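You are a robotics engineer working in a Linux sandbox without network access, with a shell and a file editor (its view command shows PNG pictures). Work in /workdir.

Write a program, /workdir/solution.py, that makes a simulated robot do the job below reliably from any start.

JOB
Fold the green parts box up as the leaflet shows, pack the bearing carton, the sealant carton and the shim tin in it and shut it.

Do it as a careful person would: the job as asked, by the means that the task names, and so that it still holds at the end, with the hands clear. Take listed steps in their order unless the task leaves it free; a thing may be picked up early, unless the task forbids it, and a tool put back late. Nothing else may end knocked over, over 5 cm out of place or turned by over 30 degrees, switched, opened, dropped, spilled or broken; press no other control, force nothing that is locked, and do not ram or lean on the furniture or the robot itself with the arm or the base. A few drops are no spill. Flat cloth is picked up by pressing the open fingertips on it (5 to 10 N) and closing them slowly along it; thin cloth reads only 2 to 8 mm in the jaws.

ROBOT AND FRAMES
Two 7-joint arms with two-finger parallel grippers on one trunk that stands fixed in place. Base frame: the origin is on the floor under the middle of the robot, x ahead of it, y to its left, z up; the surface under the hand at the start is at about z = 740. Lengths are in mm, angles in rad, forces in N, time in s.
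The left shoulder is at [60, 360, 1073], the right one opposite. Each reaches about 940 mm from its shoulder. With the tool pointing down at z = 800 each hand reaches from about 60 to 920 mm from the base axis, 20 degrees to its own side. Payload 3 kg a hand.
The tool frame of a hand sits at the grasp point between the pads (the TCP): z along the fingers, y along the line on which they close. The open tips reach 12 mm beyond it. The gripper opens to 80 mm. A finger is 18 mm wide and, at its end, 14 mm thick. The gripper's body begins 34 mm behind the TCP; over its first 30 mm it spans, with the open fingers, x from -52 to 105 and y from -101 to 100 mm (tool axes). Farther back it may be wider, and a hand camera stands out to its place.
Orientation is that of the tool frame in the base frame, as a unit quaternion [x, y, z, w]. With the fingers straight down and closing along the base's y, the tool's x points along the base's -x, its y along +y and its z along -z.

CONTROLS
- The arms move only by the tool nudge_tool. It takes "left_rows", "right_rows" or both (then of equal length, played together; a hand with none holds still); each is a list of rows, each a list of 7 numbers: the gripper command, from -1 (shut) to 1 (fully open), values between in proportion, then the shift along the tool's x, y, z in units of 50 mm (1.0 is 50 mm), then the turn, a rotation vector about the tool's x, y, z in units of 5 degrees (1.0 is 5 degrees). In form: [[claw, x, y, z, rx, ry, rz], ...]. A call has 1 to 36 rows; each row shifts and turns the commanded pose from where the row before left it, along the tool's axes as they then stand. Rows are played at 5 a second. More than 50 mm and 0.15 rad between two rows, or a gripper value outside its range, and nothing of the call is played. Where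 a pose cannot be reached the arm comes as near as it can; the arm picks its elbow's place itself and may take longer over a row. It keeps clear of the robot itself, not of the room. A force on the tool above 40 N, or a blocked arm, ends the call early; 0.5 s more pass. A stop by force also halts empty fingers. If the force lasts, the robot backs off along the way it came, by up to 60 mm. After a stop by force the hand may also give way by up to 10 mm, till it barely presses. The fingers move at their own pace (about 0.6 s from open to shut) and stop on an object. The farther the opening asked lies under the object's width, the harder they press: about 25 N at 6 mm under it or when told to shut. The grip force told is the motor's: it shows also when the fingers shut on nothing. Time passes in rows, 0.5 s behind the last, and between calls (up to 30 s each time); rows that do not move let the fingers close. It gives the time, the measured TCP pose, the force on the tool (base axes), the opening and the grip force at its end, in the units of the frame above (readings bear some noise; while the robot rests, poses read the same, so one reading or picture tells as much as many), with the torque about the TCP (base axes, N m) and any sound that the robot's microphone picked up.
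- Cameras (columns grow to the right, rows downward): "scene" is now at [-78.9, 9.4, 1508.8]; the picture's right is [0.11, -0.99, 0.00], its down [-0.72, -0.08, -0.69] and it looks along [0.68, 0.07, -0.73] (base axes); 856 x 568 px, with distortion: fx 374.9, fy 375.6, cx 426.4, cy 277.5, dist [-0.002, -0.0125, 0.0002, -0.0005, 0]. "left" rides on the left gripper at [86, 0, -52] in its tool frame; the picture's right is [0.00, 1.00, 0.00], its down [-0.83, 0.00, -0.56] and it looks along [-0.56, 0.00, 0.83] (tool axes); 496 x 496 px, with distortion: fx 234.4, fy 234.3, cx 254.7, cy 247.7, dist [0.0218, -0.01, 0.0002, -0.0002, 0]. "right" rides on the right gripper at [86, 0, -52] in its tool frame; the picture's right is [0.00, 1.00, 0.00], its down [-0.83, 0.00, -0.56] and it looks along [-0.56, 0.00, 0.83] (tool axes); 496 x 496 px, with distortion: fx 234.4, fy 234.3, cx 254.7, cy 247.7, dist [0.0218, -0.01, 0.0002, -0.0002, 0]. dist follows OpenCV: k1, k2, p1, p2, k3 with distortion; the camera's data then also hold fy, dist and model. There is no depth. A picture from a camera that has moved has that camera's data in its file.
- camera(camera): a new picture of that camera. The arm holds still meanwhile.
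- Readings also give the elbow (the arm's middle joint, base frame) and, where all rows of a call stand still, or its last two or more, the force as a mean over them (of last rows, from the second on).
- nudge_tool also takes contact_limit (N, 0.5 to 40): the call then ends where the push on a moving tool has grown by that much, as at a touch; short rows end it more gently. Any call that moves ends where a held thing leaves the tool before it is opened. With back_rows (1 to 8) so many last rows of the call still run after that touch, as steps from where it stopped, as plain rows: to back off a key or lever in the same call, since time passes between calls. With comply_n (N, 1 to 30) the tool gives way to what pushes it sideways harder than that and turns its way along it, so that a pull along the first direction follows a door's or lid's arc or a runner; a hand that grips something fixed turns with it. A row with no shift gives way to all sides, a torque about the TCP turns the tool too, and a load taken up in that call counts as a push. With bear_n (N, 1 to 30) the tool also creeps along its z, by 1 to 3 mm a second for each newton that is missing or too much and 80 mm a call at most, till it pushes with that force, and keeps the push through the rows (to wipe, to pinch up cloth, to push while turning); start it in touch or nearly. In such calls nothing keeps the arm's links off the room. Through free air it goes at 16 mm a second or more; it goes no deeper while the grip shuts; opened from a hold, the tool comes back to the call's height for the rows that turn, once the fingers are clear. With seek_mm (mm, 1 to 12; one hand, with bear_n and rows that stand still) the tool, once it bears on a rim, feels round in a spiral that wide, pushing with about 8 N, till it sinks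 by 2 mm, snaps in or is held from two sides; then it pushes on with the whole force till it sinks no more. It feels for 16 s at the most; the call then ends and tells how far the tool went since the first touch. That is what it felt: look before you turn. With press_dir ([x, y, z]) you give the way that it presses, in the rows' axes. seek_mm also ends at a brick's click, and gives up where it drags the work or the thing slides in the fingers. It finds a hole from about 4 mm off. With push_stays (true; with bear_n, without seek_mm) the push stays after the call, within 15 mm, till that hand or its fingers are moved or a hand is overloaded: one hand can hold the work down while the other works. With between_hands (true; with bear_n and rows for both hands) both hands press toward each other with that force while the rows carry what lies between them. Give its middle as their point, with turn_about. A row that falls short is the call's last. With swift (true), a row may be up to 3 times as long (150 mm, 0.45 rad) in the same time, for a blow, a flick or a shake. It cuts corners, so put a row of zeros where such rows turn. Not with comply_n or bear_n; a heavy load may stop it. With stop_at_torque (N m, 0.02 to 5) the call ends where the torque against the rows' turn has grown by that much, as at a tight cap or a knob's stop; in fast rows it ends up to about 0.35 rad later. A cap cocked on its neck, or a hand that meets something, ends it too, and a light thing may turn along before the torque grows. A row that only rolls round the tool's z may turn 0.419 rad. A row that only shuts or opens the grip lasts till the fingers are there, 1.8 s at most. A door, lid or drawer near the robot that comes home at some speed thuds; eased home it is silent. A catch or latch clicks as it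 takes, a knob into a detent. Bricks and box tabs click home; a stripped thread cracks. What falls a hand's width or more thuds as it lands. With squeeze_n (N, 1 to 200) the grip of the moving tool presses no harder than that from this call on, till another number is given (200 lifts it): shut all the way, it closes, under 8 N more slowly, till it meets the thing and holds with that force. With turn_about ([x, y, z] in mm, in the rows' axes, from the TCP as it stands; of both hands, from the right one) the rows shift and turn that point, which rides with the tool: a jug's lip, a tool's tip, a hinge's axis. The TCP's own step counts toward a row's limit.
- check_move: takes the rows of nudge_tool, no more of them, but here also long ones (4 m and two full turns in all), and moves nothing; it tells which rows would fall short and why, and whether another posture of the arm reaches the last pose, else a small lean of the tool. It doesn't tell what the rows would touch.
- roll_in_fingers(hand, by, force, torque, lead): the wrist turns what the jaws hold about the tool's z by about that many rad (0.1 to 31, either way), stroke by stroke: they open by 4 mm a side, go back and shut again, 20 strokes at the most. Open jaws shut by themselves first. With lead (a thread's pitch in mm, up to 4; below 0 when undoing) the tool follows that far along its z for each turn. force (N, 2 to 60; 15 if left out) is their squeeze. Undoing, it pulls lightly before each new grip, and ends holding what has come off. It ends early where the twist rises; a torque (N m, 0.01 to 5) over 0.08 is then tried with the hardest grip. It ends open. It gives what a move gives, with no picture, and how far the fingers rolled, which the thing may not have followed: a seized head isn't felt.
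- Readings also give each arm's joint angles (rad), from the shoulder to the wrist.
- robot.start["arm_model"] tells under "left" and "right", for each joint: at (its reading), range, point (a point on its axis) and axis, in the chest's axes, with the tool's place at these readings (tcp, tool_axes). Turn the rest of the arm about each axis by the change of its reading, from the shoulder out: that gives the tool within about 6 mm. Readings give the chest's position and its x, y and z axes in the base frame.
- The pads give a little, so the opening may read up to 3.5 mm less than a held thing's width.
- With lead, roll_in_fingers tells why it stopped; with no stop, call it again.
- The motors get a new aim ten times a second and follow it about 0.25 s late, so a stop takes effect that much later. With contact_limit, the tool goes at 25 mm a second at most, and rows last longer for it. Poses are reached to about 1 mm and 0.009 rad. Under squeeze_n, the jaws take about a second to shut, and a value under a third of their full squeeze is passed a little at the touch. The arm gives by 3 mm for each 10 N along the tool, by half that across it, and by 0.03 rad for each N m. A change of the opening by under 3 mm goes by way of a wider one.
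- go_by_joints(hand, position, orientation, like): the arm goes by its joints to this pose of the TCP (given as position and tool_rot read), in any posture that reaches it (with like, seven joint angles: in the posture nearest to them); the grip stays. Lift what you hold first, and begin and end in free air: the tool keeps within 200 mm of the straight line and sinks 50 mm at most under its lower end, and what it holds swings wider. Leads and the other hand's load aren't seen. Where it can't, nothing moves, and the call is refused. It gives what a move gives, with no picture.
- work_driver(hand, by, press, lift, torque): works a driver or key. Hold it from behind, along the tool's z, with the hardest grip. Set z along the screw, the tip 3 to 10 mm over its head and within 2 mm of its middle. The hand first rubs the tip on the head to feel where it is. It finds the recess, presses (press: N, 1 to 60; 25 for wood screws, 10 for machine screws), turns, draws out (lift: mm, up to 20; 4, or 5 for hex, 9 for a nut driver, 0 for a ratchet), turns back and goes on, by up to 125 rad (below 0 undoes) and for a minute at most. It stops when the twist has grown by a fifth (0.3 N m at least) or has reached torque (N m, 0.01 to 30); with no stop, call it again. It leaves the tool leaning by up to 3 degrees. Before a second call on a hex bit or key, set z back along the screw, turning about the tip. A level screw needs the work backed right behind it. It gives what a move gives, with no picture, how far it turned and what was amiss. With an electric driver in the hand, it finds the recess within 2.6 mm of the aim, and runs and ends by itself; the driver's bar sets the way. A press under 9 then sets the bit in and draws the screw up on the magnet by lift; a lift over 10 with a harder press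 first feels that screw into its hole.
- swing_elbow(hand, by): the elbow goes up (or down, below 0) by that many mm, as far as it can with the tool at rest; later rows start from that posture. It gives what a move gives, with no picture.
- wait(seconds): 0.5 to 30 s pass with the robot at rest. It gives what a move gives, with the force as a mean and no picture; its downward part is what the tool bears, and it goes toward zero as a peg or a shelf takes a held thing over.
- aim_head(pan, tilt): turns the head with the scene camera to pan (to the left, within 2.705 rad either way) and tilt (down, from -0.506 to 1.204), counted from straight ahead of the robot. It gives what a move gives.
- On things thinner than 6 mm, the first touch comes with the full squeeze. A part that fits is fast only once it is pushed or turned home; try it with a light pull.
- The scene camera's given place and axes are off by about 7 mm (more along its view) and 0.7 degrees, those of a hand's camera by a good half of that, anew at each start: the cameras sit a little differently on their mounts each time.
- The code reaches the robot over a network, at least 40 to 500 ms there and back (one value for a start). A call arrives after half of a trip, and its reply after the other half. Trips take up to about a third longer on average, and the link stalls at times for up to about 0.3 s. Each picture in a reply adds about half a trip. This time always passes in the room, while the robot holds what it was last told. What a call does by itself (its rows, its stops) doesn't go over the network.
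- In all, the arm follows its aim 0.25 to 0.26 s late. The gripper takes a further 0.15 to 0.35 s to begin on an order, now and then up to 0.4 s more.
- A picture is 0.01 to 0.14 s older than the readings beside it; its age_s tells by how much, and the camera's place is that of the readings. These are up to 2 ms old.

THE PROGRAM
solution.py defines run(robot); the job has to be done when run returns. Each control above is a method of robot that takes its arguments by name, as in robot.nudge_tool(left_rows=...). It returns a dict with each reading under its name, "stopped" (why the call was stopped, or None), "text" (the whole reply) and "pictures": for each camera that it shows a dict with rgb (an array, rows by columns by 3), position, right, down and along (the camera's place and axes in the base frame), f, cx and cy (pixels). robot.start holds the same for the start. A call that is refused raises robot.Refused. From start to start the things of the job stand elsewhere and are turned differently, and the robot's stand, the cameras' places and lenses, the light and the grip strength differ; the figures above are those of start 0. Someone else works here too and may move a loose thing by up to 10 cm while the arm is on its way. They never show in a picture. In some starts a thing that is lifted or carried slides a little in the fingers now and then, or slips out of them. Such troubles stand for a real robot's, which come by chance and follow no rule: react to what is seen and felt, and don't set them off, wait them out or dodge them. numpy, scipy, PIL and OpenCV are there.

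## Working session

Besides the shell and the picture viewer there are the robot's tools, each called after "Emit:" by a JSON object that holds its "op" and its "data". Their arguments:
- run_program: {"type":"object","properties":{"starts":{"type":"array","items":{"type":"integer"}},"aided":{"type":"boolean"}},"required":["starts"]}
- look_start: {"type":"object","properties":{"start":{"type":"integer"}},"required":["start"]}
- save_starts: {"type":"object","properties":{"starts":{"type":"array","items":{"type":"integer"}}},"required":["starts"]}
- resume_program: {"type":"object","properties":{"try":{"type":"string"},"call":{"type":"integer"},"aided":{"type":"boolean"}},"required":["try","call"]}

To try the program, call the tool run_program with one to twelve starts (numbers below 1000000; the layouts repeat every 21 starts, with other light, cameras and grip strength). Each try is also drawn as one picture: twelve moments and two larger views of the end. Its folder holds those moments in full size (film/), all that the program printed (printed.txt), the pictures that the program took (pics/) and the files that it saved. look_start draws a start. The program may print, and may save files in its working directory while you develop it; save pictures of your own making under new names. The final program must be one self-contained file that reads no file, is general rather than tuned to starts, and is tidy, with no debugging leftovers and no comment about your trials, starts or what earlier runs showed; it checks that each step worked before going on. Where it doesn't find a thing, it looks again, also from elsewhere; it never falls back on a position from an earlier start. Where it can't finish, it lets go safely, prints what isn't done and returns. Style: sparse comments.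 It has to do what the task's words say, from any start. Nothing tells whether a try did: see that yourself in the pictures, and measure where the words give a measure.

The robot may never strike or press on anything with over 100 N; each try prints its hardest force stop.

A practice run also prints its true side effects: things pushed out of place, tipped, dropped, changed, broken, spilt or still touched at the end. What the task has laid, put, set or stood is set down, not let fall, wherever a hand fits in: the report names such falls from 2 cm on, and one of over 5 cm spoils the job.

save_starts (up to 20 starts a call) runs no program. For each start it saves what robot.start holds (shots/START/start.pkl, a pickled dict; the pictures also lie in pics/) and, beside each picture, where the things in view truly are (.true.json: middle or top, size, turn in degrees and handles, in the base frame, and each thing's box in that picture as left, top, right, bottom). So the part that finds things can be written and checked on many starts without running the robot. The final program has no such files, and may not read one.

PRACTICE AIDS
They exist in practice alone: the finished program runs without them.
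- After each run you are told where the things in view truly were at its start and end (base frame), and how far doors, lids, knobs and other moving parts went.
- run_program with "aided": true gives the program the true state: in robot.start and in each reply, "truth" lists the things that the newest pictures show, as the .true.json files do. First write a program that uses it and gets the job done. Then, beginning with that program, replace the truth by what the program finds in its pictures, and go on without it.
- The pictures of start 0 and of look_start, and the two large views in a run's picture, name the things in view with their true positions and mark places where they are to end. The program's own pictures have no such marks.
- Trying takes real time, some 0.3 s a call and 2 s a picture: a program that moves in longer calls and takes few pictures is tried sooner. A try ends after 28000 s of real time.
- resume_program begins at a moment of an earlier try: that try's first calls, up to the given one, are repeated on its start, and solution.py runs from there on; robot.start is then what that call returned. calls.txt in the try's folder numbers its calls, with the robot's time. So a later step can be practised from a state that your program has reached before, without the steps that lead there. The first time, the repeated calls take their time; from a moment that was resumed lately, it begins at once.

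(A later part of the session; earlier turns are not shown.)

Emit:
{"op": "run_program", "data": {"starts": [99983,252003,6997,840005,16323,525007,2108,651009,955,399011,189013,987014], "aided": true}}

```text
start 99983: the program ran to its end; ended at 900 s after 375 calls; force stops 1, the hardest at 40 N; side effects: none; picture: runs/062_start99983/film.png
truly, at the start (base frame, mm): green parts box middle [682.0, 163.0, 741.0], turned 4.0 degrees; bearing carton middle [619.0, -213.0, 749.0], turned -179.0 degrees; green parts box inside top [682.0, 165.0, 743.0], turned 4.0 degrees; sealant carton middle [574.0, -72.0, 750.0], turned 82.0 degrees; shim tin middle [826.0, -283.0, 749.0], turned -15.0 degrees; green parts box left side middle [564.0, 154.0, 741.0], turned to 0.0 degrees (shut 90.0, open 0.0); green parts box left back ear middle [555.0, 277.0, 741.0], turned to 0.0 degrees (shut 90.0, open 0.0); green parts box left front ear middle [573.0, 32.0, 741.0], turned to -0.0 degrees (shut 90.0, open 0.0); green parts box back wall middle [673.0, 286.0, 741.0], turned to -0.0 degrees (shut 90.0, open 0.0); green parts box front wall middle [691.0, 40.0, 741.0], turned to -0.0 degrees (shut 90.0, open 0.0); green parts box wall top middle [693.0, 10.0, 741.0], turned to -0.0 degrees (shut 90.0, open 0.0); green parts box left lid wing middle [556.0, 399.0, 741.0], turned to 0.0 degrees (shut 90.0, open 0.0); green parts box inner wall middle [696.0, -19.0, 741.0], turned to -0.0 degrees (shut 90.0, open 0.0); green parts box right side middle [800.0, 172.0, 741.0], turned to 0.0 degrees (shut 90.0, open 0.0); green parts box lid middle [664.0, 404.0, 741.0], turned to 0.0 degrees (shut 90.0, open 0.0); green parts box right back ear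 middle [791.0, 294.0, 741.0], turned to 0.0 degrees (shut 90.0, open 0.0)
truly, at the end (base frame, mm): green parts box middle [648.0, -36.0, 741.0], turned 0.0 degrees; green parts box wall top middle [648.0, -129.0, 795.0], turned to 84.8 degrees (shut 90.0, open 0.0); green parts box left lid wing middle [561.0, -31.0, 774.0], turned to 87.9 degrees (shut 90.0, open 0.0); green parts box left side middle [556.0, -35.0, 768.0], turned to 89.3 degrees (shut 90.0, open 0.0); green parts box lid flap middle [648.0, -121.0, 773.0], turned to 87.4 degrees (shut 90.0, open 0.0); green parts box left back ear middle [586.0, 58.0, 768.0], turned to 89.5 degrees (shut 90.0, open 0.0); green parts box inner wall middle [648.0, -125.0, 769.0], turned to 94.4 degrees (shut 90.0, open 0.0); green parts box lid middle [648.0, -28.0, 795.0], turned to 92.3 degrees (shut 90.0, open 0.0); green parts box front wall middle [648.0, -132.0, 768.0], turned to 89.5 degrees (shut 90.0, open 0.0); green parts box back wall middle [649.0, 62.0, 768.0], turned to 87.6 degrees (shut 90.0, open 0.0); green parts box right side middle [740.0, -36.0, 768.0], turned to 89.3 degrees (shut 90.0, open 0.0)
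truly, parts that move: green parts box left side turns from 90 (shut) to 0 (open) degrees: 0 at the start, 0 to 146.9 on the way, 89.3 at the end; green parts box left back ear turns from 90 (shut) to 0 (open) degrees: 0 at the start, -27.9 to 141.7 on the way, 89.5 at the end; green parts box left front ear turns from 90 (shut) to 0 (open) degrees: -0 at the start, -28 to 144.5 on the way, 89.6 at the end; green parts box back wall turns from 90 (shut) to 0 (open) degrees: -0 at the start, -0.9 to 90.5 on the way, 87.6 at the end; green parts box front wall turns from 90 (shut) to 0 (open) degrees: -0 at the start, -0 to 91.1 on the way, 89.5 at the end; green parts box wall top turns from 90 (shut) to 0 (open) degrees: -0 at the start, -0.4 to 89 on the way, 84.8 at the end; green parts box left lid wing turns from 90 (shut) to 0 (open) degrees: 0 at the start, 0 to 148.1 on the way, 87.9 at the end; green parts box inner wall turns from 90 (shut) to 0 (open) degrees: -0 at the start, -0.2 to 121.1 on the way, 94.4 at the end
The box is folded, packed and shut.

start 252003: the program ran to its end; ended at 1090 s after 410 calls; force stops 0; side effects: none; picture: runs/062_start252003/film.png
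truly, at the start (base frame, mm): green parts box middle [713.0, 41.0, 741.0], turned -1.0 degrees; bearing carton middle [582.0, -162.0, 749.0], turned 28.0 degrees; green parts box inside top [713.0, 43.0, 743.0], turned -1.0 degrees; sealant carton middle [629.0, -271.0, 750.0], turned 36.0 degrees; shim tin middle [930.0, -207.0, 749.0], turned -5.0 degrees; green parts box left back ear middle [597.0, 165.0, 741.0], turned to 0.0 degrees (shut 90.0, open 0.0); green parts box left lid wing middle [608.0, 287.0, 741.0], turned to 0.0 degrees (shut 90.0, open 0.0); green parts box back wall middle [715.0, 164.0, 741.0], turned to -0.0 degrees (shut 90.0, open 0.0); green parts box left side middle [595.0, 42.0, 741.0], turned to 0.0 degrees (shut 90.0, open 0.0); green parts box lid middle [716.0, 282.0, 741.0], turned to 0.0 degrees (shut 90.0, open 0.0); green parts box lid flap middle [717.0, 396.0, 741.0], turned to 0.0 degrees (shut 90.0, open 0.0); green parts box right lid wing middle [824.0, 285.0, 741.0], turned to 0.0 degrees (shut 90.0, open 0.0); green parts box right back ear middle [833.0, 162.0, 741.0], turned to 0.0 degrees (shut 90.0, open 0.0); green parts box left front ear middle [594.0, -80.0, 741.0], turned to -0.0 degrees (shut 90.0, open 0.0); green parts box inner wall middle [711.0, -142.0, 741.0], turned to -0.0 degrees (shut 90.0, open 0.0); green parts box right side middle [831.0, 40.0, 741.0], turned to 0.0 degrees (shut 90.0, open 0.0)
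truly, at the end (base frame, mm): green parts box wall top middle [649.0, -128.0, 795.0], turned to 84.8 degrees (shut 90.0, open 0.0); green parts box left lid wing middle [561.0, -31.0, 773.0], turned to 88.1 degrees (shut 90.0, open 0.0); green parts box left side middle [557.0, -35.0, 768.0], turned to 89.6 degrees (shut 90.0, open 0.0); green parts box left back ear middle [586.0, 59.0, 768.0], turned to 89.5 degrees (shut 90.0, open 0.0); green parts box lid flap middle [649.0, -120.0, 771.0], turned to 87.0 degrees (shut 90.0, open 0.0); green parts box inner wall middle [649.0, -124.0, 769.0], turned to 94.4 degrees (shut 90.0, open 0.0); green parts box front wall middle [649.0, -131.0, 768.0], turned to 89.5 degrees (shut 90.0, open 0.0); green parts box lid middle [649.0, -27.0, 794.0], turned to 92.7 degrees (shut 90.0, open 0.0); green parts box back wall middle [649.0, 63.0, 768.0], turned to 87.6 degrees (shut 90.0, open 0.0); green parts box right side middle [741.0, -34.0, 768.0], turned to 89.3 degrees (shut 90.0, open 0.0)
truly, parts that move: green parts box left back ear turns from 90 (shut) to 0 (open) degrees: 0 at the start, -27.9 to 143.9 on the way, 89.5 at the end; green parts box left lid wing turns from 90 (shut) to 0 (open) degrees: 0 at the start, 0 to 149.2 on the way, 88.1 at the end; green parts box back wall turns from 90 (shut) to 0 (open) degrees: -0 at the start, -1.6 to 90.5 on the way, 87.6 at the end; green parts box left side turns from 90 (shut) to 0 (open) degrees: 0 at the start, 0 to 146.9 on the way, 89.6 at the end; green parts box lid turns from 90 (shut) to 0 (open) degrees: 0 at the start, -0.6 to 92.7 on the way, 92.7 at the end; green parts box lid flap turns from 90 (shut) to 0 (open) degrees: 0 at the start, 0 to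 113.7 on the way, 87 at the end; green parts box right lid wing turns from 90 (shut) to 0 (open) degrees: 0 at the start, 0 to 148 on the way, 88 at the end; green parts box right back ear turns from 90 (shut) to 0 (open) degrees: 0 at the start, -28 to 143.8 on the way, 89.5 at the end
The box is folded, packed and shut.

start 6997: the program ran to its end; ended at 1103 s after 390 calls; force stops 0; side effects: none; picture: runs/062_start6997/film.png
truly, at the start (base frame, mm): green parts box middle [718.0, 161.0, 741.0], turned -8.0 degrees; bearing carton middle [707.0, -130.0, 749.0], turned 48.0 degrees; green parts box inside top [718.0, 162.0, 743.0], turned -8.0 degrees; sealant carton middle [818.0, -137.0, 750.0], turned 145.0 degrees; shim tin middle [815.0, -269.0, 749.0], turned 160.0 degrees; green parts box left side middle [600.0, 176.0, 741.0], turned to 0.0 degrees (shut 90.0, open 0.0); green parts box left front ear middle [584.0, 55.0, 741.0], turned to -0.0 degrees (shut 90.0, open 0.0); green parts box left back ear middle [617.0, 298.0, 741.0], turned to 0.0 degrees (shut 90.0, open 0.0); green parts box front wall middle [701.0, 38.0, 741.0], turned to -0.0 degrees (shut 90.0, open 0.0); green parts box back wall middle [734.0, 283.0, 741.0], turned to -0.0 degrees (shut 90.0, open 0.0); green parts box wall top middle [697.0, 9.0, 741.0], turned to -0.0 degrees (shut 90.0, open 0.0); green parts box left lid wing middle [643.0, 417.0, 741.0], turned to 0.0 degrees (shut 90.0, open 0.0); green parts box inner wall middle [693.0, -20.0, 741.0], turned to -0.0 degrees (shut 90.0, open 0.0); green parts box lid middle [749.0, 400.0, 741.0], turned to 0.0 degrees (shut 90.0, open 0.0); green parts box right side middle [835.0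, 145.0, 741.0], turned to 0.0 degrees (shut 90.0, open 0.0); selector rail middle [626.0, -575.0, 759.0], turned -90.0 degrees
truly, at the end (base frame, mm): green parts box wall top middle [648.0, -130.0, 795.0], turned to 85.1 degrees (shut 90.0, open 0.0); green parts box left lid wing middle [560.0, -32.0, 773.0], turned to 88.0 degrees (shut 90.0, open 0.0); green parts box left side middle [556.0, -36.0, 768.0], turned to 89.4 degrees (shut 90.0, open 0.0); green parts box left back ear middle [586.0, 57.0, 768.0], turned to 89.5 degrees (shut 90.0, open 0.0); green parts box lid flap middle [648.0, -121.0, 771.0], turned to 86.9 degrees (shut 90.0, open 0.0); green parts box inner wall middle [648.0, -126.0, 769.0], turned to 94.1 degrees (shut 90.0, open 0.0); green parts box front wall middle [648.0, -133.0, 768.0], turned to 89.5 degrees (shut 90.0, open 0.0); green parts box lid middle [648.0, -29.0, 794.0], turned to 92.8 degrees (shut 90.0, open 0.0); green parts box back wall middle [648.0, 61.0, 768.0], turned to 87.6 degrees (shut 90.0, open 0.0); green parts box right side middle [740.0, -36.0, 768.0], turned to 89.4 degrees (shut 90.0, open 0.0)
truly, parts that move: green parts box left side turns from 90 (shut) to 0 (open) degrees: 0 at the start, 0 to 147.1 on the way, 89.4 at the end; green parts box left front ear turns from 90 (shut) to 0 (open) degrees: -0 at the start, -28.9 to 143.5 on the way, 89.6 at the end; green parts box left back ear turns from 90 (shut) to 0 (open) degrees: 0 at the start, -28.8 to 141.7 on the way, 89.5 at the end; green parts box front wall turns from 90 (shut) to 0 (open) degrees: -0 at the start, -0 to 91.1 on the way, 89.5 at the end; green parts box back wall turns from 90 (shut) to 0 (open) degrees: -0 at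 the start, -1.4 to 90.5 on the way, 87.6 at the end; green parts box wall top turns from 90 (shut) to 0 (open) degrees: -0 at the start, -0.5 to 89 on the way, 85.1 at the end; green parts box left lid wing turns from 90 (shut) to 0 (open) degrees: 0 at the start, -0.9 to 149.7 on the way, 88 at the end; green parts box inner wall turns from 90 (shut) to 0 (open) degrees: -0 at the start, -0 to 120.9 on the way, 94.1 at the end
The box is folded, packed and shut.

start 840005: the program ran to its end; ended at 1066 s after 400 calls; force stops 0; side effects: none; picture: runs/062_start840005/film.png
truly, at the start (base frame, mm): green parts box middle [704.0, 273.0, 741.0], turned 19.0 degrees; bearing carton middle [578.0, 50.0, 749.0], turned -155.0 degrees; green parts box inside top [704.0, 274.0, 743.0], turned 19.0 degrees; sealant carton middle [726.0, -88.0, 750.0], turned 59.0 degrees; shim tin middle [903.0, -90.0, 749.0], turned -134.0 degrees; green parts box left back ear middle [552.0, 350.0, 741.0], turned to 0.0 degrees (shut 90.0, open 0.0); green parts box left side middle [593.0, 234.0, 741.0], turned to 0.0 degrees (shut 90.0, open 0.0); green parts box left lid wing middle [522.0, 468.0, 741.0], turned to 0.0 degrees (shut 90.0, open 0.0); green parts box inner wall middle [764.0, 100.0, 741.0], turned to -0.0 degrees (shut 90.0, open 0.0); green parts box left front ear middle [633.0, 118.0, 741.0], turned to -0.0 degrees (shut 90.0, open 0.0); green parts box back wall middle [664.0, 389.0, 741.0], turned to -0.0 degrees (shut 90.0, open 0.0); green parts box wall top middle [755.0, 128.0, 741.0], turned to -0.0 degrees (shut 90.0, open 0.0); selector rail middle [664.0, -525.0, 759.0], turned -90.0 degrees; selector rail middle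 [620.0, -525.0, 759.0], turned -90.0 degrees; green parts box lid middle [625.0, 500.0, 741.0], turned to 0.0 degrees (shut 90.0, open 0.0); selector rail middle [576.0, -525.0, 759.0], turned -90.0 degrees
truly, at the end (base frame, mm): green parts box middle [639.0, -37.0, 741.0], turned -3.0 degrees; green parts box wall top middle [635.0, -131.0, 795.0], turned to 85.0 degrees (shut 90.0, open 0.0); green parts box left lid wing middle [552.0, -29.0, 774.0], turned to 87.9 degrees (shut 90.0, open 0.0); green parts box left side middle [548.0, -33.0, 768.0], turned to 89.3 degrees (shut 90.0, open 0.0); green parts box lid flap middle [635.0, -122.0, 773.0], turned to 87.5 degrees (shut 90.0, open 0.0); green parts box left back ear middle [582.0, 59.0, 768.0], turned to 89.5 degrees (shut 90.0, open 0.0); green parts box inner wall middle [635.0, -127.0, 769.0], turned to 94.2 degrees (shut 90.0, open 0.0); green parts box lid middle [640.0, -30.0, 795.0], turned to 92.2 degrees (shut 90.0, open 0.0); green parts box front wall middle [635.0, -134.0, 768.0], turned to 89.5 degrees (shut 90.0, open 0.0); green parts box back wall middle [644.0, 60.0, 768.0], turned to 87.6 degrees (shut 90.0, open 0.0); green parts box right lid wing middle [727.0, -38.0, 774.0], turned to 87.9 degrees (shut 90.0, open 0.0); green parts box right side middle [731.0, -42.0, 768.0], turned to 89.3 degrees (shut 90.0, open 0.0)
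truly, parts that move: green parts box left back ear turns from 90 (shut) to 0 (open) degrees: 0 at the start, -30.6 to 142.4 on the way, 89.5 at the end; green parts box left side turns from 90 (shut) to 0 (open) degrees: 0 at the start, 0 to 147.5 on the way, 89.3 at the end; green parts box left lid wing turns from 90 (shut) to 0 (open) degrees: 0 at the start, 0 to 148.7 on the way, 87.9 at the end; green parts box inner wall turns from 90 (shut) to 0 (open) degrees: -0 at the start, -0.1 to 120.8 on the way, 94.2 at the end; green parts box left front ear turns from 90 (shut) to 0 (open) degrees: -0 at the start, -29.1 to 143.1 on the way, 89.6 at the end; green parts box back wall turns from 90 (shut) to 0 (open) degrees: -0 at the start, -1.1 to 90.5 on the way, 87.6 at the end; green parts box wall top turns from 90 (shut) to 0 (open) degrees: -0 at the start, -0.4 to 89 on the way, 85 at the end; green parts box lid turns from 90 (shut) to 0 (open) degrees: 0 at the start, -0.2 to 92.2 on the way, 92.2 at the end
The box is folded, packed and shut.

start 16323: the program ran to its end; ended at 907 s after 362 calls; force stops 0; side effects: sb sealant was dropped, not set down; sealant carton was let fall 7 cm into its place; picture: runs/062_start16323/film.png
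truly, at the start (base frame, mm): green parts box middle [707.0, 368.0, 741.0], turned 6.0 degrees; bearing carton middle [634.0, 63.0, 749.0], turned -98.0 degrees; green parts box inside top [707.0, 369.0, 743.0], turned 6.0 degrees; sealant carton middle [850.0, 75.0, 750.0], turned 167.0 degrees; shim tin middle [755.0, -35.0, 749.0], turned 65.0 degrees; green parts box left side middle [590.0, 355.0, 741.0], turned to 0.0 degrees (shut 90.0, open 0.0); green parts box left front ear middle [603.0, 233.0, 741.0], turned to -0.0 degrees (shut 90.0, open 0.0); green parts box left back ear middle [576.0, 477.0, 741.0], turned to 0.0 degrees (shut 90.0, open 0.0); selector rail middle [670.0, -425.0, 759.0], turned -90.0 degrees; selector rail middle [714.0, -425.0, 759.0], turned -90.0 degrees; selector rail middle [626.0, -425.0, 759.0], turned -90.0 degrees; green parts box front wall middle [721.0, 245.0, 741.0], turned to -0.0 degrees (shut 90.0, open 0.0); green parts box wall top middle [724.0, 215.0, 741.0], turned to -0.0 degrees (shut 90.0, open 0.0); green parts box inner wall middle [727.0, 186.0, 741.0], turned to -0.0 degrees (shut 90.0, open 0.0); green parts box back wall middle [694.0, 490.0, 741.0], turned to -0.0 degrees (shut 90.0, open 0.0); green parts box left lid wing middle [573.0, 599.0, 741.0], turned to 0.0 degrees (shut 90.0, open 0.0)
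truly, at the end (base frame, mm): green parts box middle [651.0, -34.0, 741.0], turned 0.0 degrees; bearing carton middle [695.0, -238.0, 749.0], turned -89.0 degrees; green parts box inside top [651.0, -32.0, 743.0], turned 0.0 degrees; sealant carton middle [752.0, -217.0, 750.0], turned 94.0 degrees; shim tin middle [623.0, -241.0, 749.0], turned 65.0 degrees; green parts box wall top middle [652.0, -128.0, 795.0], turned to 83.2 degrees (shut 90.0, open 0.0); green parts box lid flap middle [649.0, 267.0, 889.0], turned to 43.4 degrees (shut 90.0, open 0.0); green parts box inner wall middle [652.0, -124.0, 769.0], turned to 96.0 degrees (shut 90.0, open 0.0); green parts box front wall middle [652.0, -131.0, 768.0], turned to 89.5 degrees (shut 90.0, open 0.0); green parts box left side middle [559.0, -35.0, 768.0], turned to 88.6 degrees (shut 90.0, open 0.0); green parts box left lid wing middle [562.0, 177.0, 836.0], turned to 87.8 degrees (shut 90.0, open 0.0); green parts box right side middle [743.0, -33.0, 768.0], turned to 88.7 degrees (shut 90.0, open 0.0); green parts box lid middle [650.0, 186.0, 816.0], turned to 6.8 degrees (shut 90.0, open 0.0); green parts box left back ear middle [588.0, 63.0, 769.0], turned to 82.0 degrees (shut 90.0, open 0.0); green parts box right back ear middle [714.0, 62.0, 769.0], turned to 85.7 degrees (shut 90.0, open 0.0); green parts box back wall middle [650.0, 86.0, 754.0], turned to 26.9 degrees (shut 90.0, open 0.0)
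truly, parts that move: green parts box left side turns from 90 (shut) to 0 (open) degrees: 0 at the start, 0 to 147.3 on the way, 88.6 at the end; green parts box left front ear turns from 90 (shut) to 0 (open) degrees: -0 at the start, -29.1 to 143.7 on the way, 89.9 at the end; green parts box left back ear turns from 90 (shut) to 0 (open) degrees: 0 at the start, -29.8 to 140.3 on the way, 82 at the end; green parts box front wall turns from 90 (shut) to 0 (open) degrees: -0 at the start, -0 to 91.5 on the way, 89.5 at the end; green parts box wall top turns from 90 (shut) to 0 (open) degrees: -0 at the start, -0.4 to 88.5 on the way, 83.2 at the end; green parts box inner wall turns from 90 (shut) to 0 (open) degrees: -0 at the start, -0.1 to 121.7 on the way, 96 at the end; green parts box back wall turns from 90 (shut) to 0 (open) degrees: -0 at the start, -1.4 to 78.9 on the way, 26.9 at the end; green parts box left lid wing turns from 90 (shut) to 0 (open) degrees: 0 at the start, 0 to 148.9 on the way, 87.8 at the end
Not done: pack it, shut it (the sealant carton lies where it cannot be moved).

start 525007: the program ran to its end; ended at 1017 s after 410 calls; force stops 1, the hardest at 40 N; side effects: none; picture: runs/062_start525007/film.png
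truly, at the start (base frame, mm): green parts box middle [677.0, 252.0, 741.0], turned -18.0 degrees; bearing carton middle [627.0, 6.0, 749.0], turned -129.0 degrees; green parts box inside top [677.0, 253.0, 743.0], turned -18.0 degrees; sealant carton middle [759.0, -120.0, 750.0], turned 41.0 degrees; shim tin middle [715.0, 4.0, 749.0], turned 60.0 degrees; green parts box left side middle [564.0, 289.0, 741.0], turned to 0.0 degrees (shut 90.0, open 0.0); green parts box left back ear middle [603.0, 405.0, 741.0], turned to 0.0 degrees (shut 90.0, open 0.0); green parts box left front ear middle [526.0, 173.0, 741.0], turned to -0.0 degrees (shut 90.0, open 0.0); green parts box back wall middle [715.0, 369.0, 741.0], turned to -0.0 degrees (shut 90.0, open 0.0); green parts box front wall middle [638.0, 135.0, 741.0], turned to -0.0 degrees (shut 90.0, open 0.0); green parts box left lid wing middle [651.0, 518.0, 741.0], turned to 0.0 degrees (shut 90.0, open 0.0); green parts box inner wall middle [619.0, 79.0, 741.0], turned to -0.0 degrees (shut 90.0, open 0.0); green parts box wall top middle [628.0, 106.0, 741.0], turned to -0.0 degrees (shut 90.0, open 0.0); green parts box lid middle [753.0, 481.0, 741.0], turned to 0.0 degrees (shut 90.0, open 0.0); green parts box right side middle [789.0, 215.0, 741.0], turned to 0.0 degrees (shut 90.0, open 0.0); green parts box right back ear middle [827.0, 331.0, 741.0], turned to 0.0 degrees (shut 90.0, open 0.0)
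truly, at the end (base frame, mm): green parts box wall top middle [649.0, -126.0, 795.0], turned to 84.2 degrees (shut 90.0, open 0.0); green parts box left lid wing middle [561.0, -29.0, 771.0], turned to 88.0 degrees (shut 90.0, open 0.0); green parts box left side middle [557.0, -33.0, 768.0], turned to 89.5 degrees (shut 90.0, open 0.0); green parts box left back ear middle [585.0, 61.0, 768.0], turned to 89.5 degrees (shut 90.0, open 0.0); green parts box inner wall middle [649.0, -122.0, 769.0], turned to 95.0 degrees (shut 90.0, open 0.0); green parts box front wall middle [650.0, -129.0, 768.0], turned to 89.5 degrees (shut 90.0, open 0.0); green parts box lid flap middle [649.0, -117.0, 767.0], turned to 85.9 degrees (shut 90.0, open 0.0); green parts box lid middle [649.0, -25.0, 792.0], turned to 93.9 degrees (shut 90.0, open 0.0); green parts box back wall middle [648.0, 65.0, 768.0], turned to 87.7 degrees (shut 90.0, open 0.0); green parts box right side middle [740.0, -31.0, 768.0], turned to 89.6 degrees (shut 90.0, open 0.0); selector rail middle [576.0, -475.0, 759.0], turned -90.0 degrees; selector rail middle [620.0, -475.0, 759.0], turned -90.0 degrees
truly, parts that move: green parts box left side turns from 90 (shut) to 0 (open) degrees: 0 at the start, 0 to 147.4 on the way, 89.5 at the end; green parts box left back ear turns from 90 (shut) to 0 (open) degrees: 0 at the start, -30.1 to 142 on the way, 89.5 at the end; green parts box left front ear turns from 90 (shut) to 0 (open) degrees: -0 at the start, -29.3 to 144.6 on the way, 89.6 at the end; green parts box back wall turns from 90 (shut) to 0 (open) degrees: -0 at the start, -1.8 to 90.5 on the way, 87.7 at the end; green parts box front wall turns from 90 (shut) to 0 (open) degrees: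 -0 at the start, -0 to 91.1 on the way, 89.5 at the end; green parts box left lid wing turns from 90 (shut) to 0 (open) degrees: 0 at the start, 0 to 147.9 on the way, 88 at the end; green parts box inner wall turns from 90 (shut) to 0 (open) degrees: -0 at the start, -0 to 122 on the way, 95 at the end; green parts box wall top turns from 90 (shut) to 0 (open) degrees: -0 at the start, -0.4 to 88.7 on the way, 84.2 at the end
The box is folded, packed and shut.

start 2108: the program ran to its end; ended at 1089 s after 433 calls; force stops 0; side effects: none; picture: runs/062_start2108/film.png
truly, at the start (base frame, mm): green parts box middle [662.0, 212.0, 741.0], turned 20.0 degrees; bearing carton middle [658.0, -197.0, 749.0], turned -42.0 degrees; green parts box inside top [661.0, 214.0, 743.0], turned 20.0 degrees; sealant carton middle [797.0, -155.0, 750.0], turned 109.0 degrees; shim tin middle [569.0, -96.0, 749.0], turned 148.0 degrees; green parts box left side middle [551.0, 171.0, 741.0], turned to 0.0 degrees (shut 90.0, open 0.0); green parts box back wall middle [619.0, 328.0, 741.0], turned to -0.0 degrees (shut 90.0, open 0.0); green parts box left back ear middle [508.0, 286.0, 741.0], turned to 0.0 degrees (shut 90.0, open 0.0); green parts box front wall middle [705.0, 97.0, 741.0], turned to -0.0 degrees (shut 90.0, open 0.0); green parts box left front ear middle [594.0, 56.0, 741.0], turned to -0.0 degrees (shut 90.0, open 0.0); green parts box right side middle [773.0, 254.0, 741.0], turned to 0.0 degrees (shut 90.0, open 0.0); green parts box right back ear middle [730.0, 368.0, 741.0], turned to 0.0 degrees (shut 90.0, open 0.0); green parts box wall top middle [715.0, 69.0, 741.0], turned to -0.0 degrees (shut 90.0, open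 0.0); green parts box lid middle [577.0, 438.0, 741.0], turned to -0.0 degrees (shut 90.0, open 0.0); green parts box left lid wing middle [475.0, 404.0, 741.0], turned to 0.0 degrees (shut 90.0, open 0.0); green parts box inner wall middle [726.0, 41.0, 741.0], turned to -0.0 degrees (shut 90.0, open 0.0)
truly, at the end (base frame, mm): green parts box middle [653.0, -35.0, 741.0], turned 0.0 degrees; green parts box wall top middle [654.0, -129.0, 795.0], turned to 84.7 degrees (shut 90.0, open 0.0); green parts box left lid wing middle [565.0, -33.0, 774.0], turned to 87.9 degrees (shut 90.0, open 0.0); green parts box left side middle [561.0, -36.0, 768.0], turned to 89.3 degrees (shut 90.0, open 0.0); green parts box lid flap middle [654.0, -120.0, 773.0], turned to 87.6 degrees (shut 90.0, open 0.0); green parts box left back ear middle [590.0, 58.0, 768.0], turned to 89.5 degrees (shut 90.0, open 0.0); green parts box inner wall middle [654.0, -125.0, 769.0], turned to 94.5 degrees (shut 90.0, open 0.0); green parts box lid middle [653.0, -28.0, 795.0], turned to 92.1 degrees (shut 90.0, open 0.0); green parts box front wall middle [654.0, -132.0, 768.0], turned to 89.5 degrees (shut 90.0, open 0.0); green parts box back wall middle [652.0, 62.0, 768.0], turned to 87.6 degrees (shut 90.0, open 0.0); green parts box right lid wing middle [741.0, -31.0, 774.0], turned to 87.9 degrees (shut 90.0, open 0.0); green parts box right side middle [745.0, -35.0, 768.0], turned to 89.3 degrees (shut 90.0, open 0.0)
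truly, parts that move: green parts box left side turns from 90 (shut) to 0 (open) degrees: 0 at the start, 0 to 146.9 on the way, 89.3 at the end; green parts box back wall turns from 90 (shut) to 0 (open) degrees: -0 at the start, -1.8 to 90.5 on the way, 87.6 at the end; green parts box left back ear turns from 90 (shut) to 0 (open) degrees: 0 at the start, -27.9 to 143.1 on the way, 89.5 at the end; green parts box front wall turns from 90 (shut) to 0 (open) degrees: -0 at the start, -0.1 to 91.6 on the way, 89.5 at the end; green parts box left front ear turns from 90 (shut) to 0 (open) degrees: -0 at the start, -27.9 to 143.1 on the way, 89.6 at the end; green parts box right side turns from 90 (shut) to 0 (open) degrees: 0 at the start, 0 to 146.9 on the way, 89.3 at the end; green parts box right back ear turns from 90 (shut) to 0 (open) degrees: 0 at the start, -27.9 to 145.5 on the way, 89.6 at the end; green parts box wall top turns from 90 (shut) to 0 (open) degrees: -0 at the start, -0.8 to 89.4 on the way, 84.7 at the end
The box is folded, packed and shut.

start 651009: the program ran to its end; ended at 1016 s after 402 calls; force stops 0; side effects: none; picture: runs/062_start651009/film.png
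truly, at the start (base frame, mm): green parts box middle [657.0, 243.0, 741.0], turned 10.0 degrees; bearing carton middle [821.0, -80.0, 749.0], turned -153.0 degrees; green parts box inside top [657.0, 244.0, 743.0], turned 10.0 degrees; sealant carton middle [632.0, -89.0, 750.0], turned -68.0 degrees; shim tin middle [729.0, -87.0, 749.0], turned -113.0 degrees; green parts box left back ear middle [520.0, 343.0, 741.0], turned to 0.0 degrees (shut 90.0, open 0.0); green parts box back wall middle [636.0, 364.0, 741.0], turned to -0.0 degrees (shut 90.0, open 0.0); green parts box left side middle [541.0, 222.0, 741.0], turned to 0.0 degrees (shut 90.0, open 0.0); green parts box left lid wing middle [509.0, 465.0, 741.0], turned to 0.0 degrees (shut 90.0, open 0.0); green parts box lid middle [616.0, 480.0, 741.0], turned to 0.0 degrees (shut 90.0, open 0.0); green parts box right back ear middle [752.0, 383.0, 741.0], turned to 0.0 degrees (shut 90.0, open 0.0); green parts box right lid wing middle [722.0, 502.0, 741.0], turned to 0.0 degrees (shut 90.0, open 0.0); green parts box left front ear middle [562.0, 102.0, 741.0], turned to -0.0 degrees (shut 90.0, open 0.0); green parts box right side middle [773.0, 263.0, 741.0], turned to 0.0 degrees (shut 90.0, open 0.0); selector rail middle [576.0, -525.0, 759.0], turned -90.0 degrees; green parts box lid flap middle [597.0, 592.0, 741.0], turned to 0.0 degrees (shut 90.0, open 0.0)
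truly, at the end (base frame, mm): green parts box middle [641.0, -36.0, 741.0], turned -3.0 degrees; green parts box wall top middle [636.0, -129.0, 795.0], turned to 86.8 degrees (shut 90.0, open 0.0); green parts box left lid wing middle [553.0, -28.0, 775.0], turned to 87.9 degrees (shut 90.0, open 0.0); green parts box left side middle [549.0, -32.0, 768.0], turned to 89.2 degrees (shut 90.0, open 0.0); green parts box lid flap middle [637.0, -121.0, 774.0], turned to 87.8 degrees (shut 90.0, open 0.0); green parts box left back ear middle [583.0, 60.0, 768.0], turned to 89.5 degrees (shut 90.0, open 0.0); green parts box lid middle [641.0, -29.0, 795.0], turned to 91.8 degrees (shut 90.0, open 0.0); green parts box inner wall middle [637.0, -125.0, 769.0], turned to 92.4 degrees (shut 90.0, open 0.0); green parts box front wall middle [636.0, -133.0, 768.0], turned to 89.5 degrees (shut 90.0, open 0.0); green parts box back wall middle [645.0, 62.0, 768.0], turned to 87.6 degrees (shut 90.0, open 0.0); green parts box right side middle [732.0, -40.0, 768.0], turned to 89.2 degrees (shut 90.0, open 0.0)
truly, parts that move: green parts box left back ear turns from 90 (shut) to 0 (open) degrees: 0 at the start, -30.8 to 142.1 on the way, 89.5 at the end; green parts box back wall turns from 90 (shut) to 0 (open) degrees: -0 at the start, -0.9 to 90.5 on the way, 87.6 at the end; green parts box left side turns from 90 (shut) to 0 (open) degrees: 0 at the start, 0 to 147.5 on the way, 89.2 at the end; green parts box left lid wing turns from 90 (shut) to 0 (open) degrees: 0 at the start, 0 to 146.5 on the way, 87.9 at the end; green parts box lid turns from 90 (shut) to 0 (open) degrees: 0 at the start, -0.1 to 91.8 on the way, 91.8 at the end; green parts box right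 back ear turns from 90 (shut) to 0 (open) degrees: 0 at the start, -28.8 to 146.3 on the way, 89.5 at the end; green parts box right lid wing turns from 90 (shut) to 0 (open) degrees: 0 at the start, 0 to 153.3 on the way, 89.8 at the end; green parts box left front ear turns from 90 (shut) to 0 (open) degrees: -0 at the start, -29.8 to 142.7 on the way, 89.6 at the end
The box is folded, packed and shut.

start 955: the program ran to its end; ended at 1048 s after 434 calls; force stops 0; side effects: none; picture: runs/062_start955/film.png
truly, at the start (base frame, mm): green parts box middle [645.0, 199.0, 741.0], turned -2.0 degrees; bearing carton middle [709.0, -209.0, 749.0], turned -118.0 degrees; green parts box inside top [645.0, 200.0, 743.0], turned -2.0 degrees; sealant carton middle [870.0, -15.0, 750.0], turned 166.0 degrees; shim tin middle [820.0, -253.0, 749.0], turned -165.0 degrees; green parts box left side middle [527.0, 203.0, 741.0], turned to -0.0 degrees (shut 90.0, open 0.0); green parts box left front ear middle [523.0, 81.0, 741.0], turned to -0.0 degrees (shut 90.0, open 0.0); green parts box left back ear middle [532.0, 325.0, 741.0], turned to 0.0 degrees (shut 90.0, open 0.0); green parts box front wall middle [641.0, 76.0, 741.0], turned to -0.0 degrees (shut 90.0, open 0.0); green parts box back wall middle [650.0, 322.0, 741.0], turned to -0.0 degrees (shut 90.0, open 0.0); green parts box wall top middle [640.0, 46.0, 741.0], turned to -0.0 degrees (shut 90.0, open 0.0); green parts box inner wall middle [639.0, 16.0, 741.0], turned to -0.0 degrees (shut 90.0, open 0.0); green parts box right side middle [763.0, 195.0, 741.0], turned to 0.0 degrees (shut 90.0, open 0.0); green parts box right front ear middle [759.0, 72.0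, 741.0], turned to -0.0 degrees (shut 90.0, open 0.0); green parts box left lid wing middle [546.0, 447.0, 741.0], turned to 0.0 degrees (shut 90.0, open 0.0); green parts box right back ear middle [768.0, 317.0, 741.0], turned to 0.0 degrees (shut 90.0, open 0.0)
truly, at the end (base frame, mm): green parts box wall top middle [649.0, -132.0, 795.0], turned to 84.0 degrees (shut 90.0, open 0.0); green parts box left lid wing middle [561.0, -34.0, 773.0], turned to 88.2 degrees (shut 90.0, open 0.0); green parts box left side middle [557.0, -38.0, 768.0], turned to 89.4 degrees (shut 90.0, open 0.0); green parts box left back ear middle [587.0, 55.0, 768.0], turned to 89.5 degrees (shut 90.0, open 0.0); green parts box lid flap middle [649.0, -123.0, 771.0], turned to 86.9 degrees (shut 90.0, open 0.0); green parts box inner wall middle [649.0, -128.0, 769.0], turned to 95.2 degrees (shut 90.0, open 0.0); green parts box front wall middle [649.0, -135.0, 768.0], turned to 89.5 degrees (shut 90.0, open 0.0); green parts box lid middle [649.0, -31.0, 794.0], turned to 92.8 degrees (shut 90.0, open 0.0); green parts box back wall middle [649.0, 59.0, 768.0], turned to 87.6 degrees (shut 90.0, open 0.0); green parts box right side middle [741.0, -38.0, 768.0], turned to 89.4 degrees (shut 90.0, open 0.0)
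truly, parts that move: green parts box left side turns from 90 (shut) to 0 (open) degrees: -0 at the start, -0 to 148.1 on the way, 89.4 at the end; green parts box left front ear turns from 90 (shut) to 0 (open) degrees: -0 at the start, -30.7 to 144 on the way, 89.6 at the end; green parts box left back ear turns from 90 (shut) to 0 (open) degrees: 0 at the start, -33.5 to 144.1 on the way, 89.5 at the end; green parts box front wall turns from 90 (shut) to 0 (open) degrees: -0 at the start, -0 to 91.1 on the way, 89.5 at the end; green parts box back wall turns from 90 (shut) to 0 (open) degrees: -0 at the start, -1 to 90.5 on the way, 87.6 at the end; green parts box wall top turns from 90 (shut) to 0 (open) degrees: -0 at the start, -0.4 to 89 on the way, 84 at the end; green parts box inner wall turns from 90 (shut) to 0 (open) degrees: -0 at the start, -0.1 to 121.2 on the way, 95.2 at the end; green parts box right side turns from 90 (shut) to 0 (open) degrees: 0 at the start, 0 to 146.9 on the way, 89.4 at the end
The box is folded, packed and shut.

start 399011: the program ran to its end; ended at 1035 s after 399 calls; force stops 0; side effects: none; picture: runs/062_start399011/film.png
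truly, at the start (base frame, mm): green parts box middle [731.0, 233.0, 741.0], turned 7.0 degrees; bearing carton middle [734.0, -72.0, 749.0], turned 59.0 degrees; green parts box inside top [730.0, 235.0, 743.0], turned 7.0 degrees; sealant carton middle [570.0, -160.0, 750.0], turned 88.0 degrees; shim tin middle [642.0, -54.0, 749.0], turned -46.0 degrees; green parts box left side middle [613.0, 219.0, 741.0], turned to 0.0 degrees (shut 90.0, open 0.0); green parts box left back ear middle [598.0, 340.0, 741.0], turned to 0.0 degrees (shut 90.0, open 0.0); green parts box left front ear middle [629.0, 97.0, 741.0], turned to -0.0 degrees (shut 90.0, open 0.0); green parts box left lid wing middle [593.0, 463.0, 741.0], turned to 0.0 degrees (shut 90.0, open 0.0); green parts box back wall middle [715.0, 356.0, 741.0], turned to -0.0 degrees (shut 90.0, open 0.0); green parts box front wall middle [746.0, 111.0, 741.0], turned to -0.0 degrees (shut 90.0, open 0.0); green parts box wall top middle [750.0, 81.0, 741.0], turned to -0.0 degrees (shut 90.0, open 0.0); selector rail middle [620.0, -525.0, 759.0], turned -90.0 degrees; selector rail middle [576.0, -525.0, 759.0], turned -90.0 degrees; selector rail middle [664.0, -525.0, 759.0], turned -90.0 degrees; green parts box lid middle [701.0, 473.0, 741.0], turned to 0.0 degrees (shut 90.0, open 0.0)
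truly, at the end (base frame, mm): green parts box wall top middle [650.0, -129.0, 795.0], turned to 84.6 degrees (shut 90.0, open 0.0); green parts box left lid wing middle [562.0, -32.0, 773.0], turned to 88.0 degrees (shut 90.0, open 0.0); green parts box left side middle [558.0, -36.0, 768.0], turned to 89.3 degrees (shut 90.0, open 0.0); green parts box lid flap middle [650.0, -121.0, 771.0], turned to 87.1 degrees (shut 90.0, open 0.0); green parts box left back ear middle [587.0, 58.0, 768.0], turned to 89.4 degrees (shut 90.0, open 0.0); green parts box inner wall middle [650.0, -125.0, 769.0], turned to 94.6 degrees (shut 90.0, open 0.0); green parts box front wall middle [650.0, -132.0, 768.0], turned to 89.5 degrees (shut 90.0, open 0.0); green parts box lid middle [650.0, -28.0, 794.0], turned to 92.7 degrees (shut 90.0, open 0.0); green parts box back wall middle [649.0, 62.0, 768.0], turned to 87.6 degrees (shut 90.0, open 0.0); green parts box right side middle [742.0, -35.0, 768.0], turned to 89.3 degrees (shut 90.0, open 0.0)
truly, parts that move: green parts box left side turns from 90 (shut) to 0 (open) degrees: 0 at the start, 0 to 146.9 on the way, 89.3 at the end; green parts box left back ear turns from 90 (shut) to 0 (open) degrees: 0 at the start, -27.9 to 143.7 on the way, 89.4 at the end; green parts box left front ear turns from 90 (shut) to 0 (open) degrees: -0 at the start, -27.9 to 143.7 on the way, 89.6 at the end; green parts box left lid wing turns from 90 (shut) to 0 (open) degrees: 0 at the start, 0 to 148 on the way, 88 at the end; green parts box back wall turns from 90 (shut) to 0 (open) degrees: -0 at the start, -1.9 to 90.5 on the way, 87.6 at the end; green parts box front wall turns from 90 (shut) to 0 (open) degrees: -0 at the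 start, -0 to 91 on the way, 89.5 at the end; green parts box wall top turns from 90 (shut) to 0 (open) degrees: -0 at the start, -0.6 to 88.7 on the way, 84.6 at the end; green parts box lid turns from 90 (shut) to 0 (open) degrees: 0 at the start, -0.8 to 92.7 on the way, 92.7 at the end
The box is folded, packed and shut.

start 189013: the program ran to its end; ended at 1010 s after 412 calls; force stops 1, the hardest at 40 N; side effects: none; picture: runs/062_start189013/film.png
truly, at the start (base frame, mm): green parts box middle [700.0, 177.0, 741.0], turned 13.0 degrees; bearing carton middle [737.0, -258.0, 749.0], turned 177.0 degrees; green parts box inside top [700.0, 178.0, 743.0], turned 13.0 degrees; sealant carton middle [842.0, -138.0, 750.0], turned 157.0 degrees; shim tin middle [639.0, -94.0, 749.0], turned -170.0 degrees; green parts box left back ear middle [557.0, 269.0, 741.0], turned to 0.0 degrees (shut 90.0, open 0.0); green parts box left side middle [585.0, 150.0, 741.0], turned to 0.0 degrees (shut 90.0, open 0.0); green parts box left lid wing middle [540.0, 391.0, 741.0], turned to 0.0 degrees (shut 90.0, open 0.0); green parts box back wall middle [672.0, 297.0, 741.0], turned to -0.0 degrees (shut 90.0, open 0.0); green parts box lid middle [646.0, 412.0, 741.0], turned to 0.0 degrees (shut 90.0, open 0.0); green parts box left front ear middle [613.0, 31.0, 741.0], turned to -0.0 degrees (shut 90.0, open 0.0); green parts box front wall middle [728.0, 57.0, 741.0], turned to -0.0 degrees (shut 90.0, open 0.0); green parts box right back ear middle [787.0, 323.0, 741.0], turned to 0.0 degrees (shut 90.0, open 0.0); green parts box right side middle [815.0, 203.0, 741.0], turned to 0.0 degrees (shut 90.0, open 0.0); green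 parts box lid flap middle [620.0, 522.0, 741.0], turned to 0.0 degrees (shut 90.0, open 0.0); green parts box wall top middle [735.0, 28.0, 741.0], turned to -0.0 degrees (shut 90.0, open 0.0)
truly, at the end (base frame, mm): green parts box middle [651.0, -35.0, 741.0], turned 0.0 degrees; green parts box wall top middle [652.0, -129.0, 795.0], turned to 83.8 degrees (shut 90.0, open 0.0); green parts box left lid wing middle [564.0, -33.0, 773.0], turned to 88.5 degrees (shut 90.0, open 0.0); green parts box left side middle [559.0, -36.0, 768.0], turned to 89.3 degrees (shut 90.0, open 0.0); green parts box lid flap middle [652.0, -121.0, 772.0], turned to 87.7 degrees (shut 90.0, open 0.0); green parts box left back ear middle [588.0, 58.0, 768.0], turned to 89.5 degrees (shut 90.0, open 0.0); green parts box inner wall middle [652.0, -125.0, 769.0], turned to 95.4 degrees (shut 90.0, open 0.0); green parts box lid middle [651.0, -29.0, 794.0], turned to 92.1 degrees (shut 90.0, open 0.0); green parts box front wall middle [652.0, -132.0, 768.0], turned to 89.5 degrees (shut 90.0, open 0.0); green parts box back wall middle [651.0, 62.0, 768.0], turned to 87.9 degrees (shut 90.0, open 0.0); green parts box right side middle [743.0, -35.0, 768.0], turned to 89.3 degrees (shut 90.0, open 0.0)
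truly, parts that move: green parts box left back ear turns from 90 (shut) to 0 (open) degrees: 0 at the start, -27.9 to 146.7 on the way, 89.5 at the end; green parts box left side turns from 90 (shut) to 0 (open) degrees: 0 at the start, -1.2 to 146.8 on the way, 89.3 at the end; green parts box left lid wing turns from 90 (shut) to 0 (open) degrees: 0 at the start, -0.4 to 150.1 on the way, 88.5 at the end; green parts box back wall turns from 90 (shut) to 0 (open) degrees: -0 at the start, -1.1 to 90.5 on the way, 87.9 at the end; green parts box lid turns from 90 (shut) to 0 (open) degrees: 0 at the start, -0.1 to 92.1 on the way, 92.1 at the end; green parts box left front ear turns from 90 (shut) to 0 (open) degrees: -0 at the start, -27.9 to 142.4 on the way, 89.6 at the end; green parts box front wall turns from 90 (shut) to 0 (open) degrees: -0 at the start, -0.1 to 91.3 on the way, 89.5 at the end; green parts box right back ear turns from 90 (shut) to 0 (open) degrees: 0 at the start, -27.9 to 149.8 on the way, 89.5 at the end
The box is folded, packed and shut.

start 987014: the program ran to its end; ended at 952 s after 387 calls; force stops 0; side effects: none; picture: runs/062_start987014/film.png
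truly, at the start (base frame, mm): green parts box middle [720.0, 140.0, 741.0], turned -7.0 degrees; bearing carton middle [663.0, -193.0, 749.0], turned -168.0 degrees; green parts box inside top [720.0, 142.0, 743.0], turned -7.0 degrees; sealant carton middle [536.0, -19.0, 750.0], turned -93.0 degrees; shim tin middle [793.0, -182.0, 749.0], turned -152.0 degrees; green parts box left back ear middle [617.0, 276.0, 741.0], turned to 0.0 degrees (shut 90.0, open 0.0); green parts box left side middle [602.0, 154.0, 741.0], turned to 0.0 degrees (shut 90.0, open 0.0); green parts box back wall middle [734.0, 263.0, 741.0], turned to -0.0 degrees (shut 90.0, open 0.0); green parts box left lid wing middle [642.0, 396.0, 741.0], turned to 0.0 degrees (shut 90.0, open 0.0); green parts box lid middle [749.0, 380.0, 741.0], turned to 0.0 degrees (shut 90.0, open 0.0); green parts box left front ear middle [588.0, 33.0, 741.0], turned to -0.0 degrees (shut 90.0, open 0.0); green parts box right back ear middle [851.0, 248.0, 741.0], turned to 0.0 degrees (shut 90.0, open 0.0); green parts box front wall middle [705.0, 18.0, 741.0], turned to -0.0 degrees (shut 90.0, open 0.0); green parts box right side middle [837.0, 126.0, 741.0], turned to 0.0 degrees (shut 90.0, open 0.0); green parts box right lid wing middle [856.0, 370.0, 741.0], turned to 0.0 degrees (shut 90.0, open 0.0); green parts box lid flap middle [762.0, 492.0, 741.0], turned to 0.0 degrees (shut 90.0, open 0.0)
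truly, at the end (base frame, mm): green parts box wall top middle [633.0, -126.0, 795.0], turned to 85.0 degrees (shut 90.0, open 0.0); green parts box left lid wing middle [551.0, -25.0, 773.0], turned to 88.4 degrees (shut 90.0, open 0.0); green parts box left side middle [546.0, -28.0, 768.0], turned to 89.3 degrees (shut 90.0, open 0.0); green parts box lid flap middle [634.0, -118.0, 772.0], turned to 87.3 degrees (shut 90.0, open 0.0); green parts box left back ear middle [580.0, 64.0, 768.0], turned to 89.5 degrees (shut 90.0, open 0.0); green parts box inner wall middle [634.0, -122.0, 769.0], turned to 94.2 degrees (shut 90.0, open 0.0); green parts box front wall middle [633.0, -129.0, 768.0], turned to 89.5 degrees (shut 90.0, open 0.0); green parts box lid middle [638.0, -26.0, 794.0], turned to 92.5 degrees (shut 90.0, open 0.0); green parts box back wall middle [643.0, 65.0, 768.0], turned to 87.6 degrees (shut 90.0, open 0.0); green parts box right side middle [730.0, -37.0, 768.0], turned to 89.3 degrees (shut 90.0, open 0.0)
truly, parts that move: green parts box left back ear turns from 90 (shut) to 0 (open) degrees: 0 at the start, -27.9 to 143.7 on the way, 89.5 at the end; green parts box left side turns from 90 (shut) to 0 (open) degrees: 0 at the start, 0 to 146.9 on the way, 89.3 at the end; green parts box back wall turns from 90 (shut) to 0 (open) degrees: -0 at the start, -1.4 to 90.5 on the way, 87.6 at the end; green parts box left lid wing turns from 90 (shut) to 0 (open) degrees: 0 at the start, 0 to 150 on the way, 88.4 at the end; green parts box lid turns from 90 (shut) to 0 (open) degrees: 0 at the start, -0.4 to 92.5 on the way, 92.5 at the end; green parts box left front ear turns from 90 (shut) to 0 (open) degrees: -0 at the start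, -27.9 to 143.6 on the way, 89.6 at the end; green parts box right back ear turns from 90 (shut) to 0 (open) degrees: 0 at the start, -27.9 to 144.1 on the way, 89.5 at the end; green parts box front wall turns from 90 (shut) to 0 (open) degrees: -0 at the start, -0 to 91.4 on the way, 89.5 at the end
The box is folded, packed and shut.
```

```bash
cd /workdir
cut -c1-200 runs/062_start16323/dbg.txt | tail -22; for s in 99983 525007 189013; do echo == $s; grep -B2 -A2 "passed its limit" runs/062_start$s/dbg.txt | cut -c1-260; done; grep -E "MISS|brought False|FAILED" runs/062_start*/dbg.txt | cut -c1-200
```

```text
t138 take shim right [754.8 -34.2 760.5] lean [-0. -0.] 52.5
  brought True [ 624.  -240.   760.5]
  off sealant carton [-1.2  8.2  0.4]
t165 L2 q0.99 [707.8 366.9   6. ] err [ 0.8 -1.1  0. ] 
t185 L3 q0.98 [639.6 129.6  -2.1] err [ 0.6 -0.4 -0.1] 
t246 L4 q0.97 [641.2 128.4   1.2] err [ 0.2 -0.6 -0.8] LS=87/87
t307 L5 q0.93 [637.4 129.9   3.3] err [ 0.4 -0.1 -0.7] RS=86/86
t362 L6 q0.94 [634.9 129.5   4.1] err [ 0.9 -0.5  0.1] LBE=79/81 RBE=83/86
t425 L7 q0.93 [634.9 129.6   4. ] err [ 0.9 -0.4  0. ] LFE=82/83 RFE=82/82
t475 L8 q0.93 [635.4 129.9   4. ] err [ 0.4 -0.1  0. ] FW=35/35
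  lean 13 z764.9 w9.4 0  lean 28 z764.2 w9.5 0  lean 30 z763.9 w9.5 0  ! t533 heard: click, click
  lean 32 z762.7 w9.5 2  lean 20 z762.7 w16.5 2  lean 27 z761.8 w16.5 2  lean 33 z761.6 w16.5 2  lean 34 z761.6 w16.5 2t574 L9 q0.95 [635.1 127.7   3.8] err [ 1.1 -1.3 -0.2] IW=91/91
t599 L10 q0.93 [640.3 -35.4  -3.2] err [ 0.3 -0.4 -0.2] 
t662 L11 q0.91 [660.4 -39.2   0.9] err [ 0.4 -0.2 -0.1] LLW=88/88
t684 L12 q0.92 [641.3 -35.   -3.2] err [ 1.3 -1.  -0.2] WT=89/84
t744 L13 q0.91 [652.6 -33.8   0.3] err [ 0.6  0.2 -0.7] WT=89/84 RLW=89/88
t799 L14 q0.90 [651.6 -35.5   0.1] err [ 0.6 -0.5  0.1] WT=89/84 LF=65/64
t847 L15 q0.88 [652.  -35.    0.2] err [ 1.  -1.   0.2] WT=89/83 IW=91/96 BW=28/27 L=6/7 LF=44/43
  off sealant carton [-1.4  8.2  0.3]
t882 take seal right [ 780.1 -229.5  760.5] lean [-0. -0.] 31.4
  brought False [692.  -33.8 763.5]
Not done: pack it, shut it (the sealant carton lies where it cannot be moved).
== 99983
t331 L7 q0.91 [636.2 130.    3.6] err [ 0.2 -0.  -0.4] LFE=83/84 RFE=83/83
t379 L8 q0.91 [636.7 130.2   3.5] err [-0.3  0.2 -0.5] FW=37/37
  ! t412 stopped in row 1 (left hand): the force on the tool passed its limit at 40 N (the readings are from after the stop); the commanded pose is now the mea
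  lean 14 z764.6 w9.1 0  lean 28 z764.2 w9.5 0  lean 29 z763.4 w10.2 0  ! t431 heard: click, click
  lean 18 z762.7 w16.8 2  lean 27 z762.1 w16.8 2  lean 32 z761.8 w16.8 2  lean 34 z761.7 w16.8 2t468 L9 q0.94 [636.4 131.4   2.9] err [-0.6  0.4 -0.1] IW=91/91
== 525007
t401 L7 q0.92 [637.4 131.7   3.7] err [-0.6  0.7  0.7] LFE=82/84 RFE=82/83
t449 L8 q0.91 [638.  131.9   3.7] err [ 0.   0.9 -0.3] FW=37/38
  ! t460 stopped in row 3 (left hand): the force on the tool passed its limit at 40 N (the readings are from after the stop); the commanded pose is now the mea
  lean 12 z765.7 w9.1 0  lean 26 z764.2 w9.1 0  lean 32 z763.7 w9.2 0  ! t513 heard: click, click
  lean 34 z762.6 w9.5 2  lean 18 z762.7 w16.4 2  lean 27 z761.7 w16.4 2  lean 35 z761.7 w16.4 2  lean 34 z761.7 w16.4 2t556 L9 q0.96 [639.1 132.5   3.9] err [-0.9  0.5 -0.1] IW=91/91
== 189013
t400 L8 q0.89 [637.9 128.3   4. ] err [-0.1 -0.7  0. ] FW=37/38
  lean 17 z773.6 w8.9 0  lean 20 z769.5 w8.9 0  lean 24 z765.1 w9.0 0  lean 32 z764.8 w9.0 0  lean 36 z764.4 w9.1 0  lean 36 z763.8 w9.1 0t486 L9 q0.92 [637.7 127.2   4.3] err [ 0.7 -0.8  0.3] WT=89/71 IW=91/108
  lean 20 z771.0 w9.3 0  lean 22 z768.7 w9.2 0  ! t509 stopped in row 6 (right hand): the force on the tool passed its limit at 40 N (the readings are from after the stop); the commanded pose is now the me
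  lean 1 z763.3 w9.6 0  ! t516 heard: click, click
  lean 29 z762.8 w9.6 2  lean 22 z762.7 w16.2 2  lean 27 z761.9 w16.2 2  lean 32 z761.7 w16.2 2  lean 33 z761.6 w16.2 2t556 L10 q0.92 [637.  126.5   4.5] err [ 0.  -0.5  0.5] IW=91/91
runs/062_start16323/dbg.txt:  brought False [692.  -33.8 763.5]
runs/062_start252003/dbg.txt:  brought False [ 822.  -240.   759.4]
runs/062_start252003/dbg.txt:  brought False [620.3 -68.5 763.5]
runs/062_start955/dbg.txt:  brought False [620.1 -71.2 763.5]
runs/062_start955/dbg.txt:  brought False [620.1 -71.2 763.5]
```

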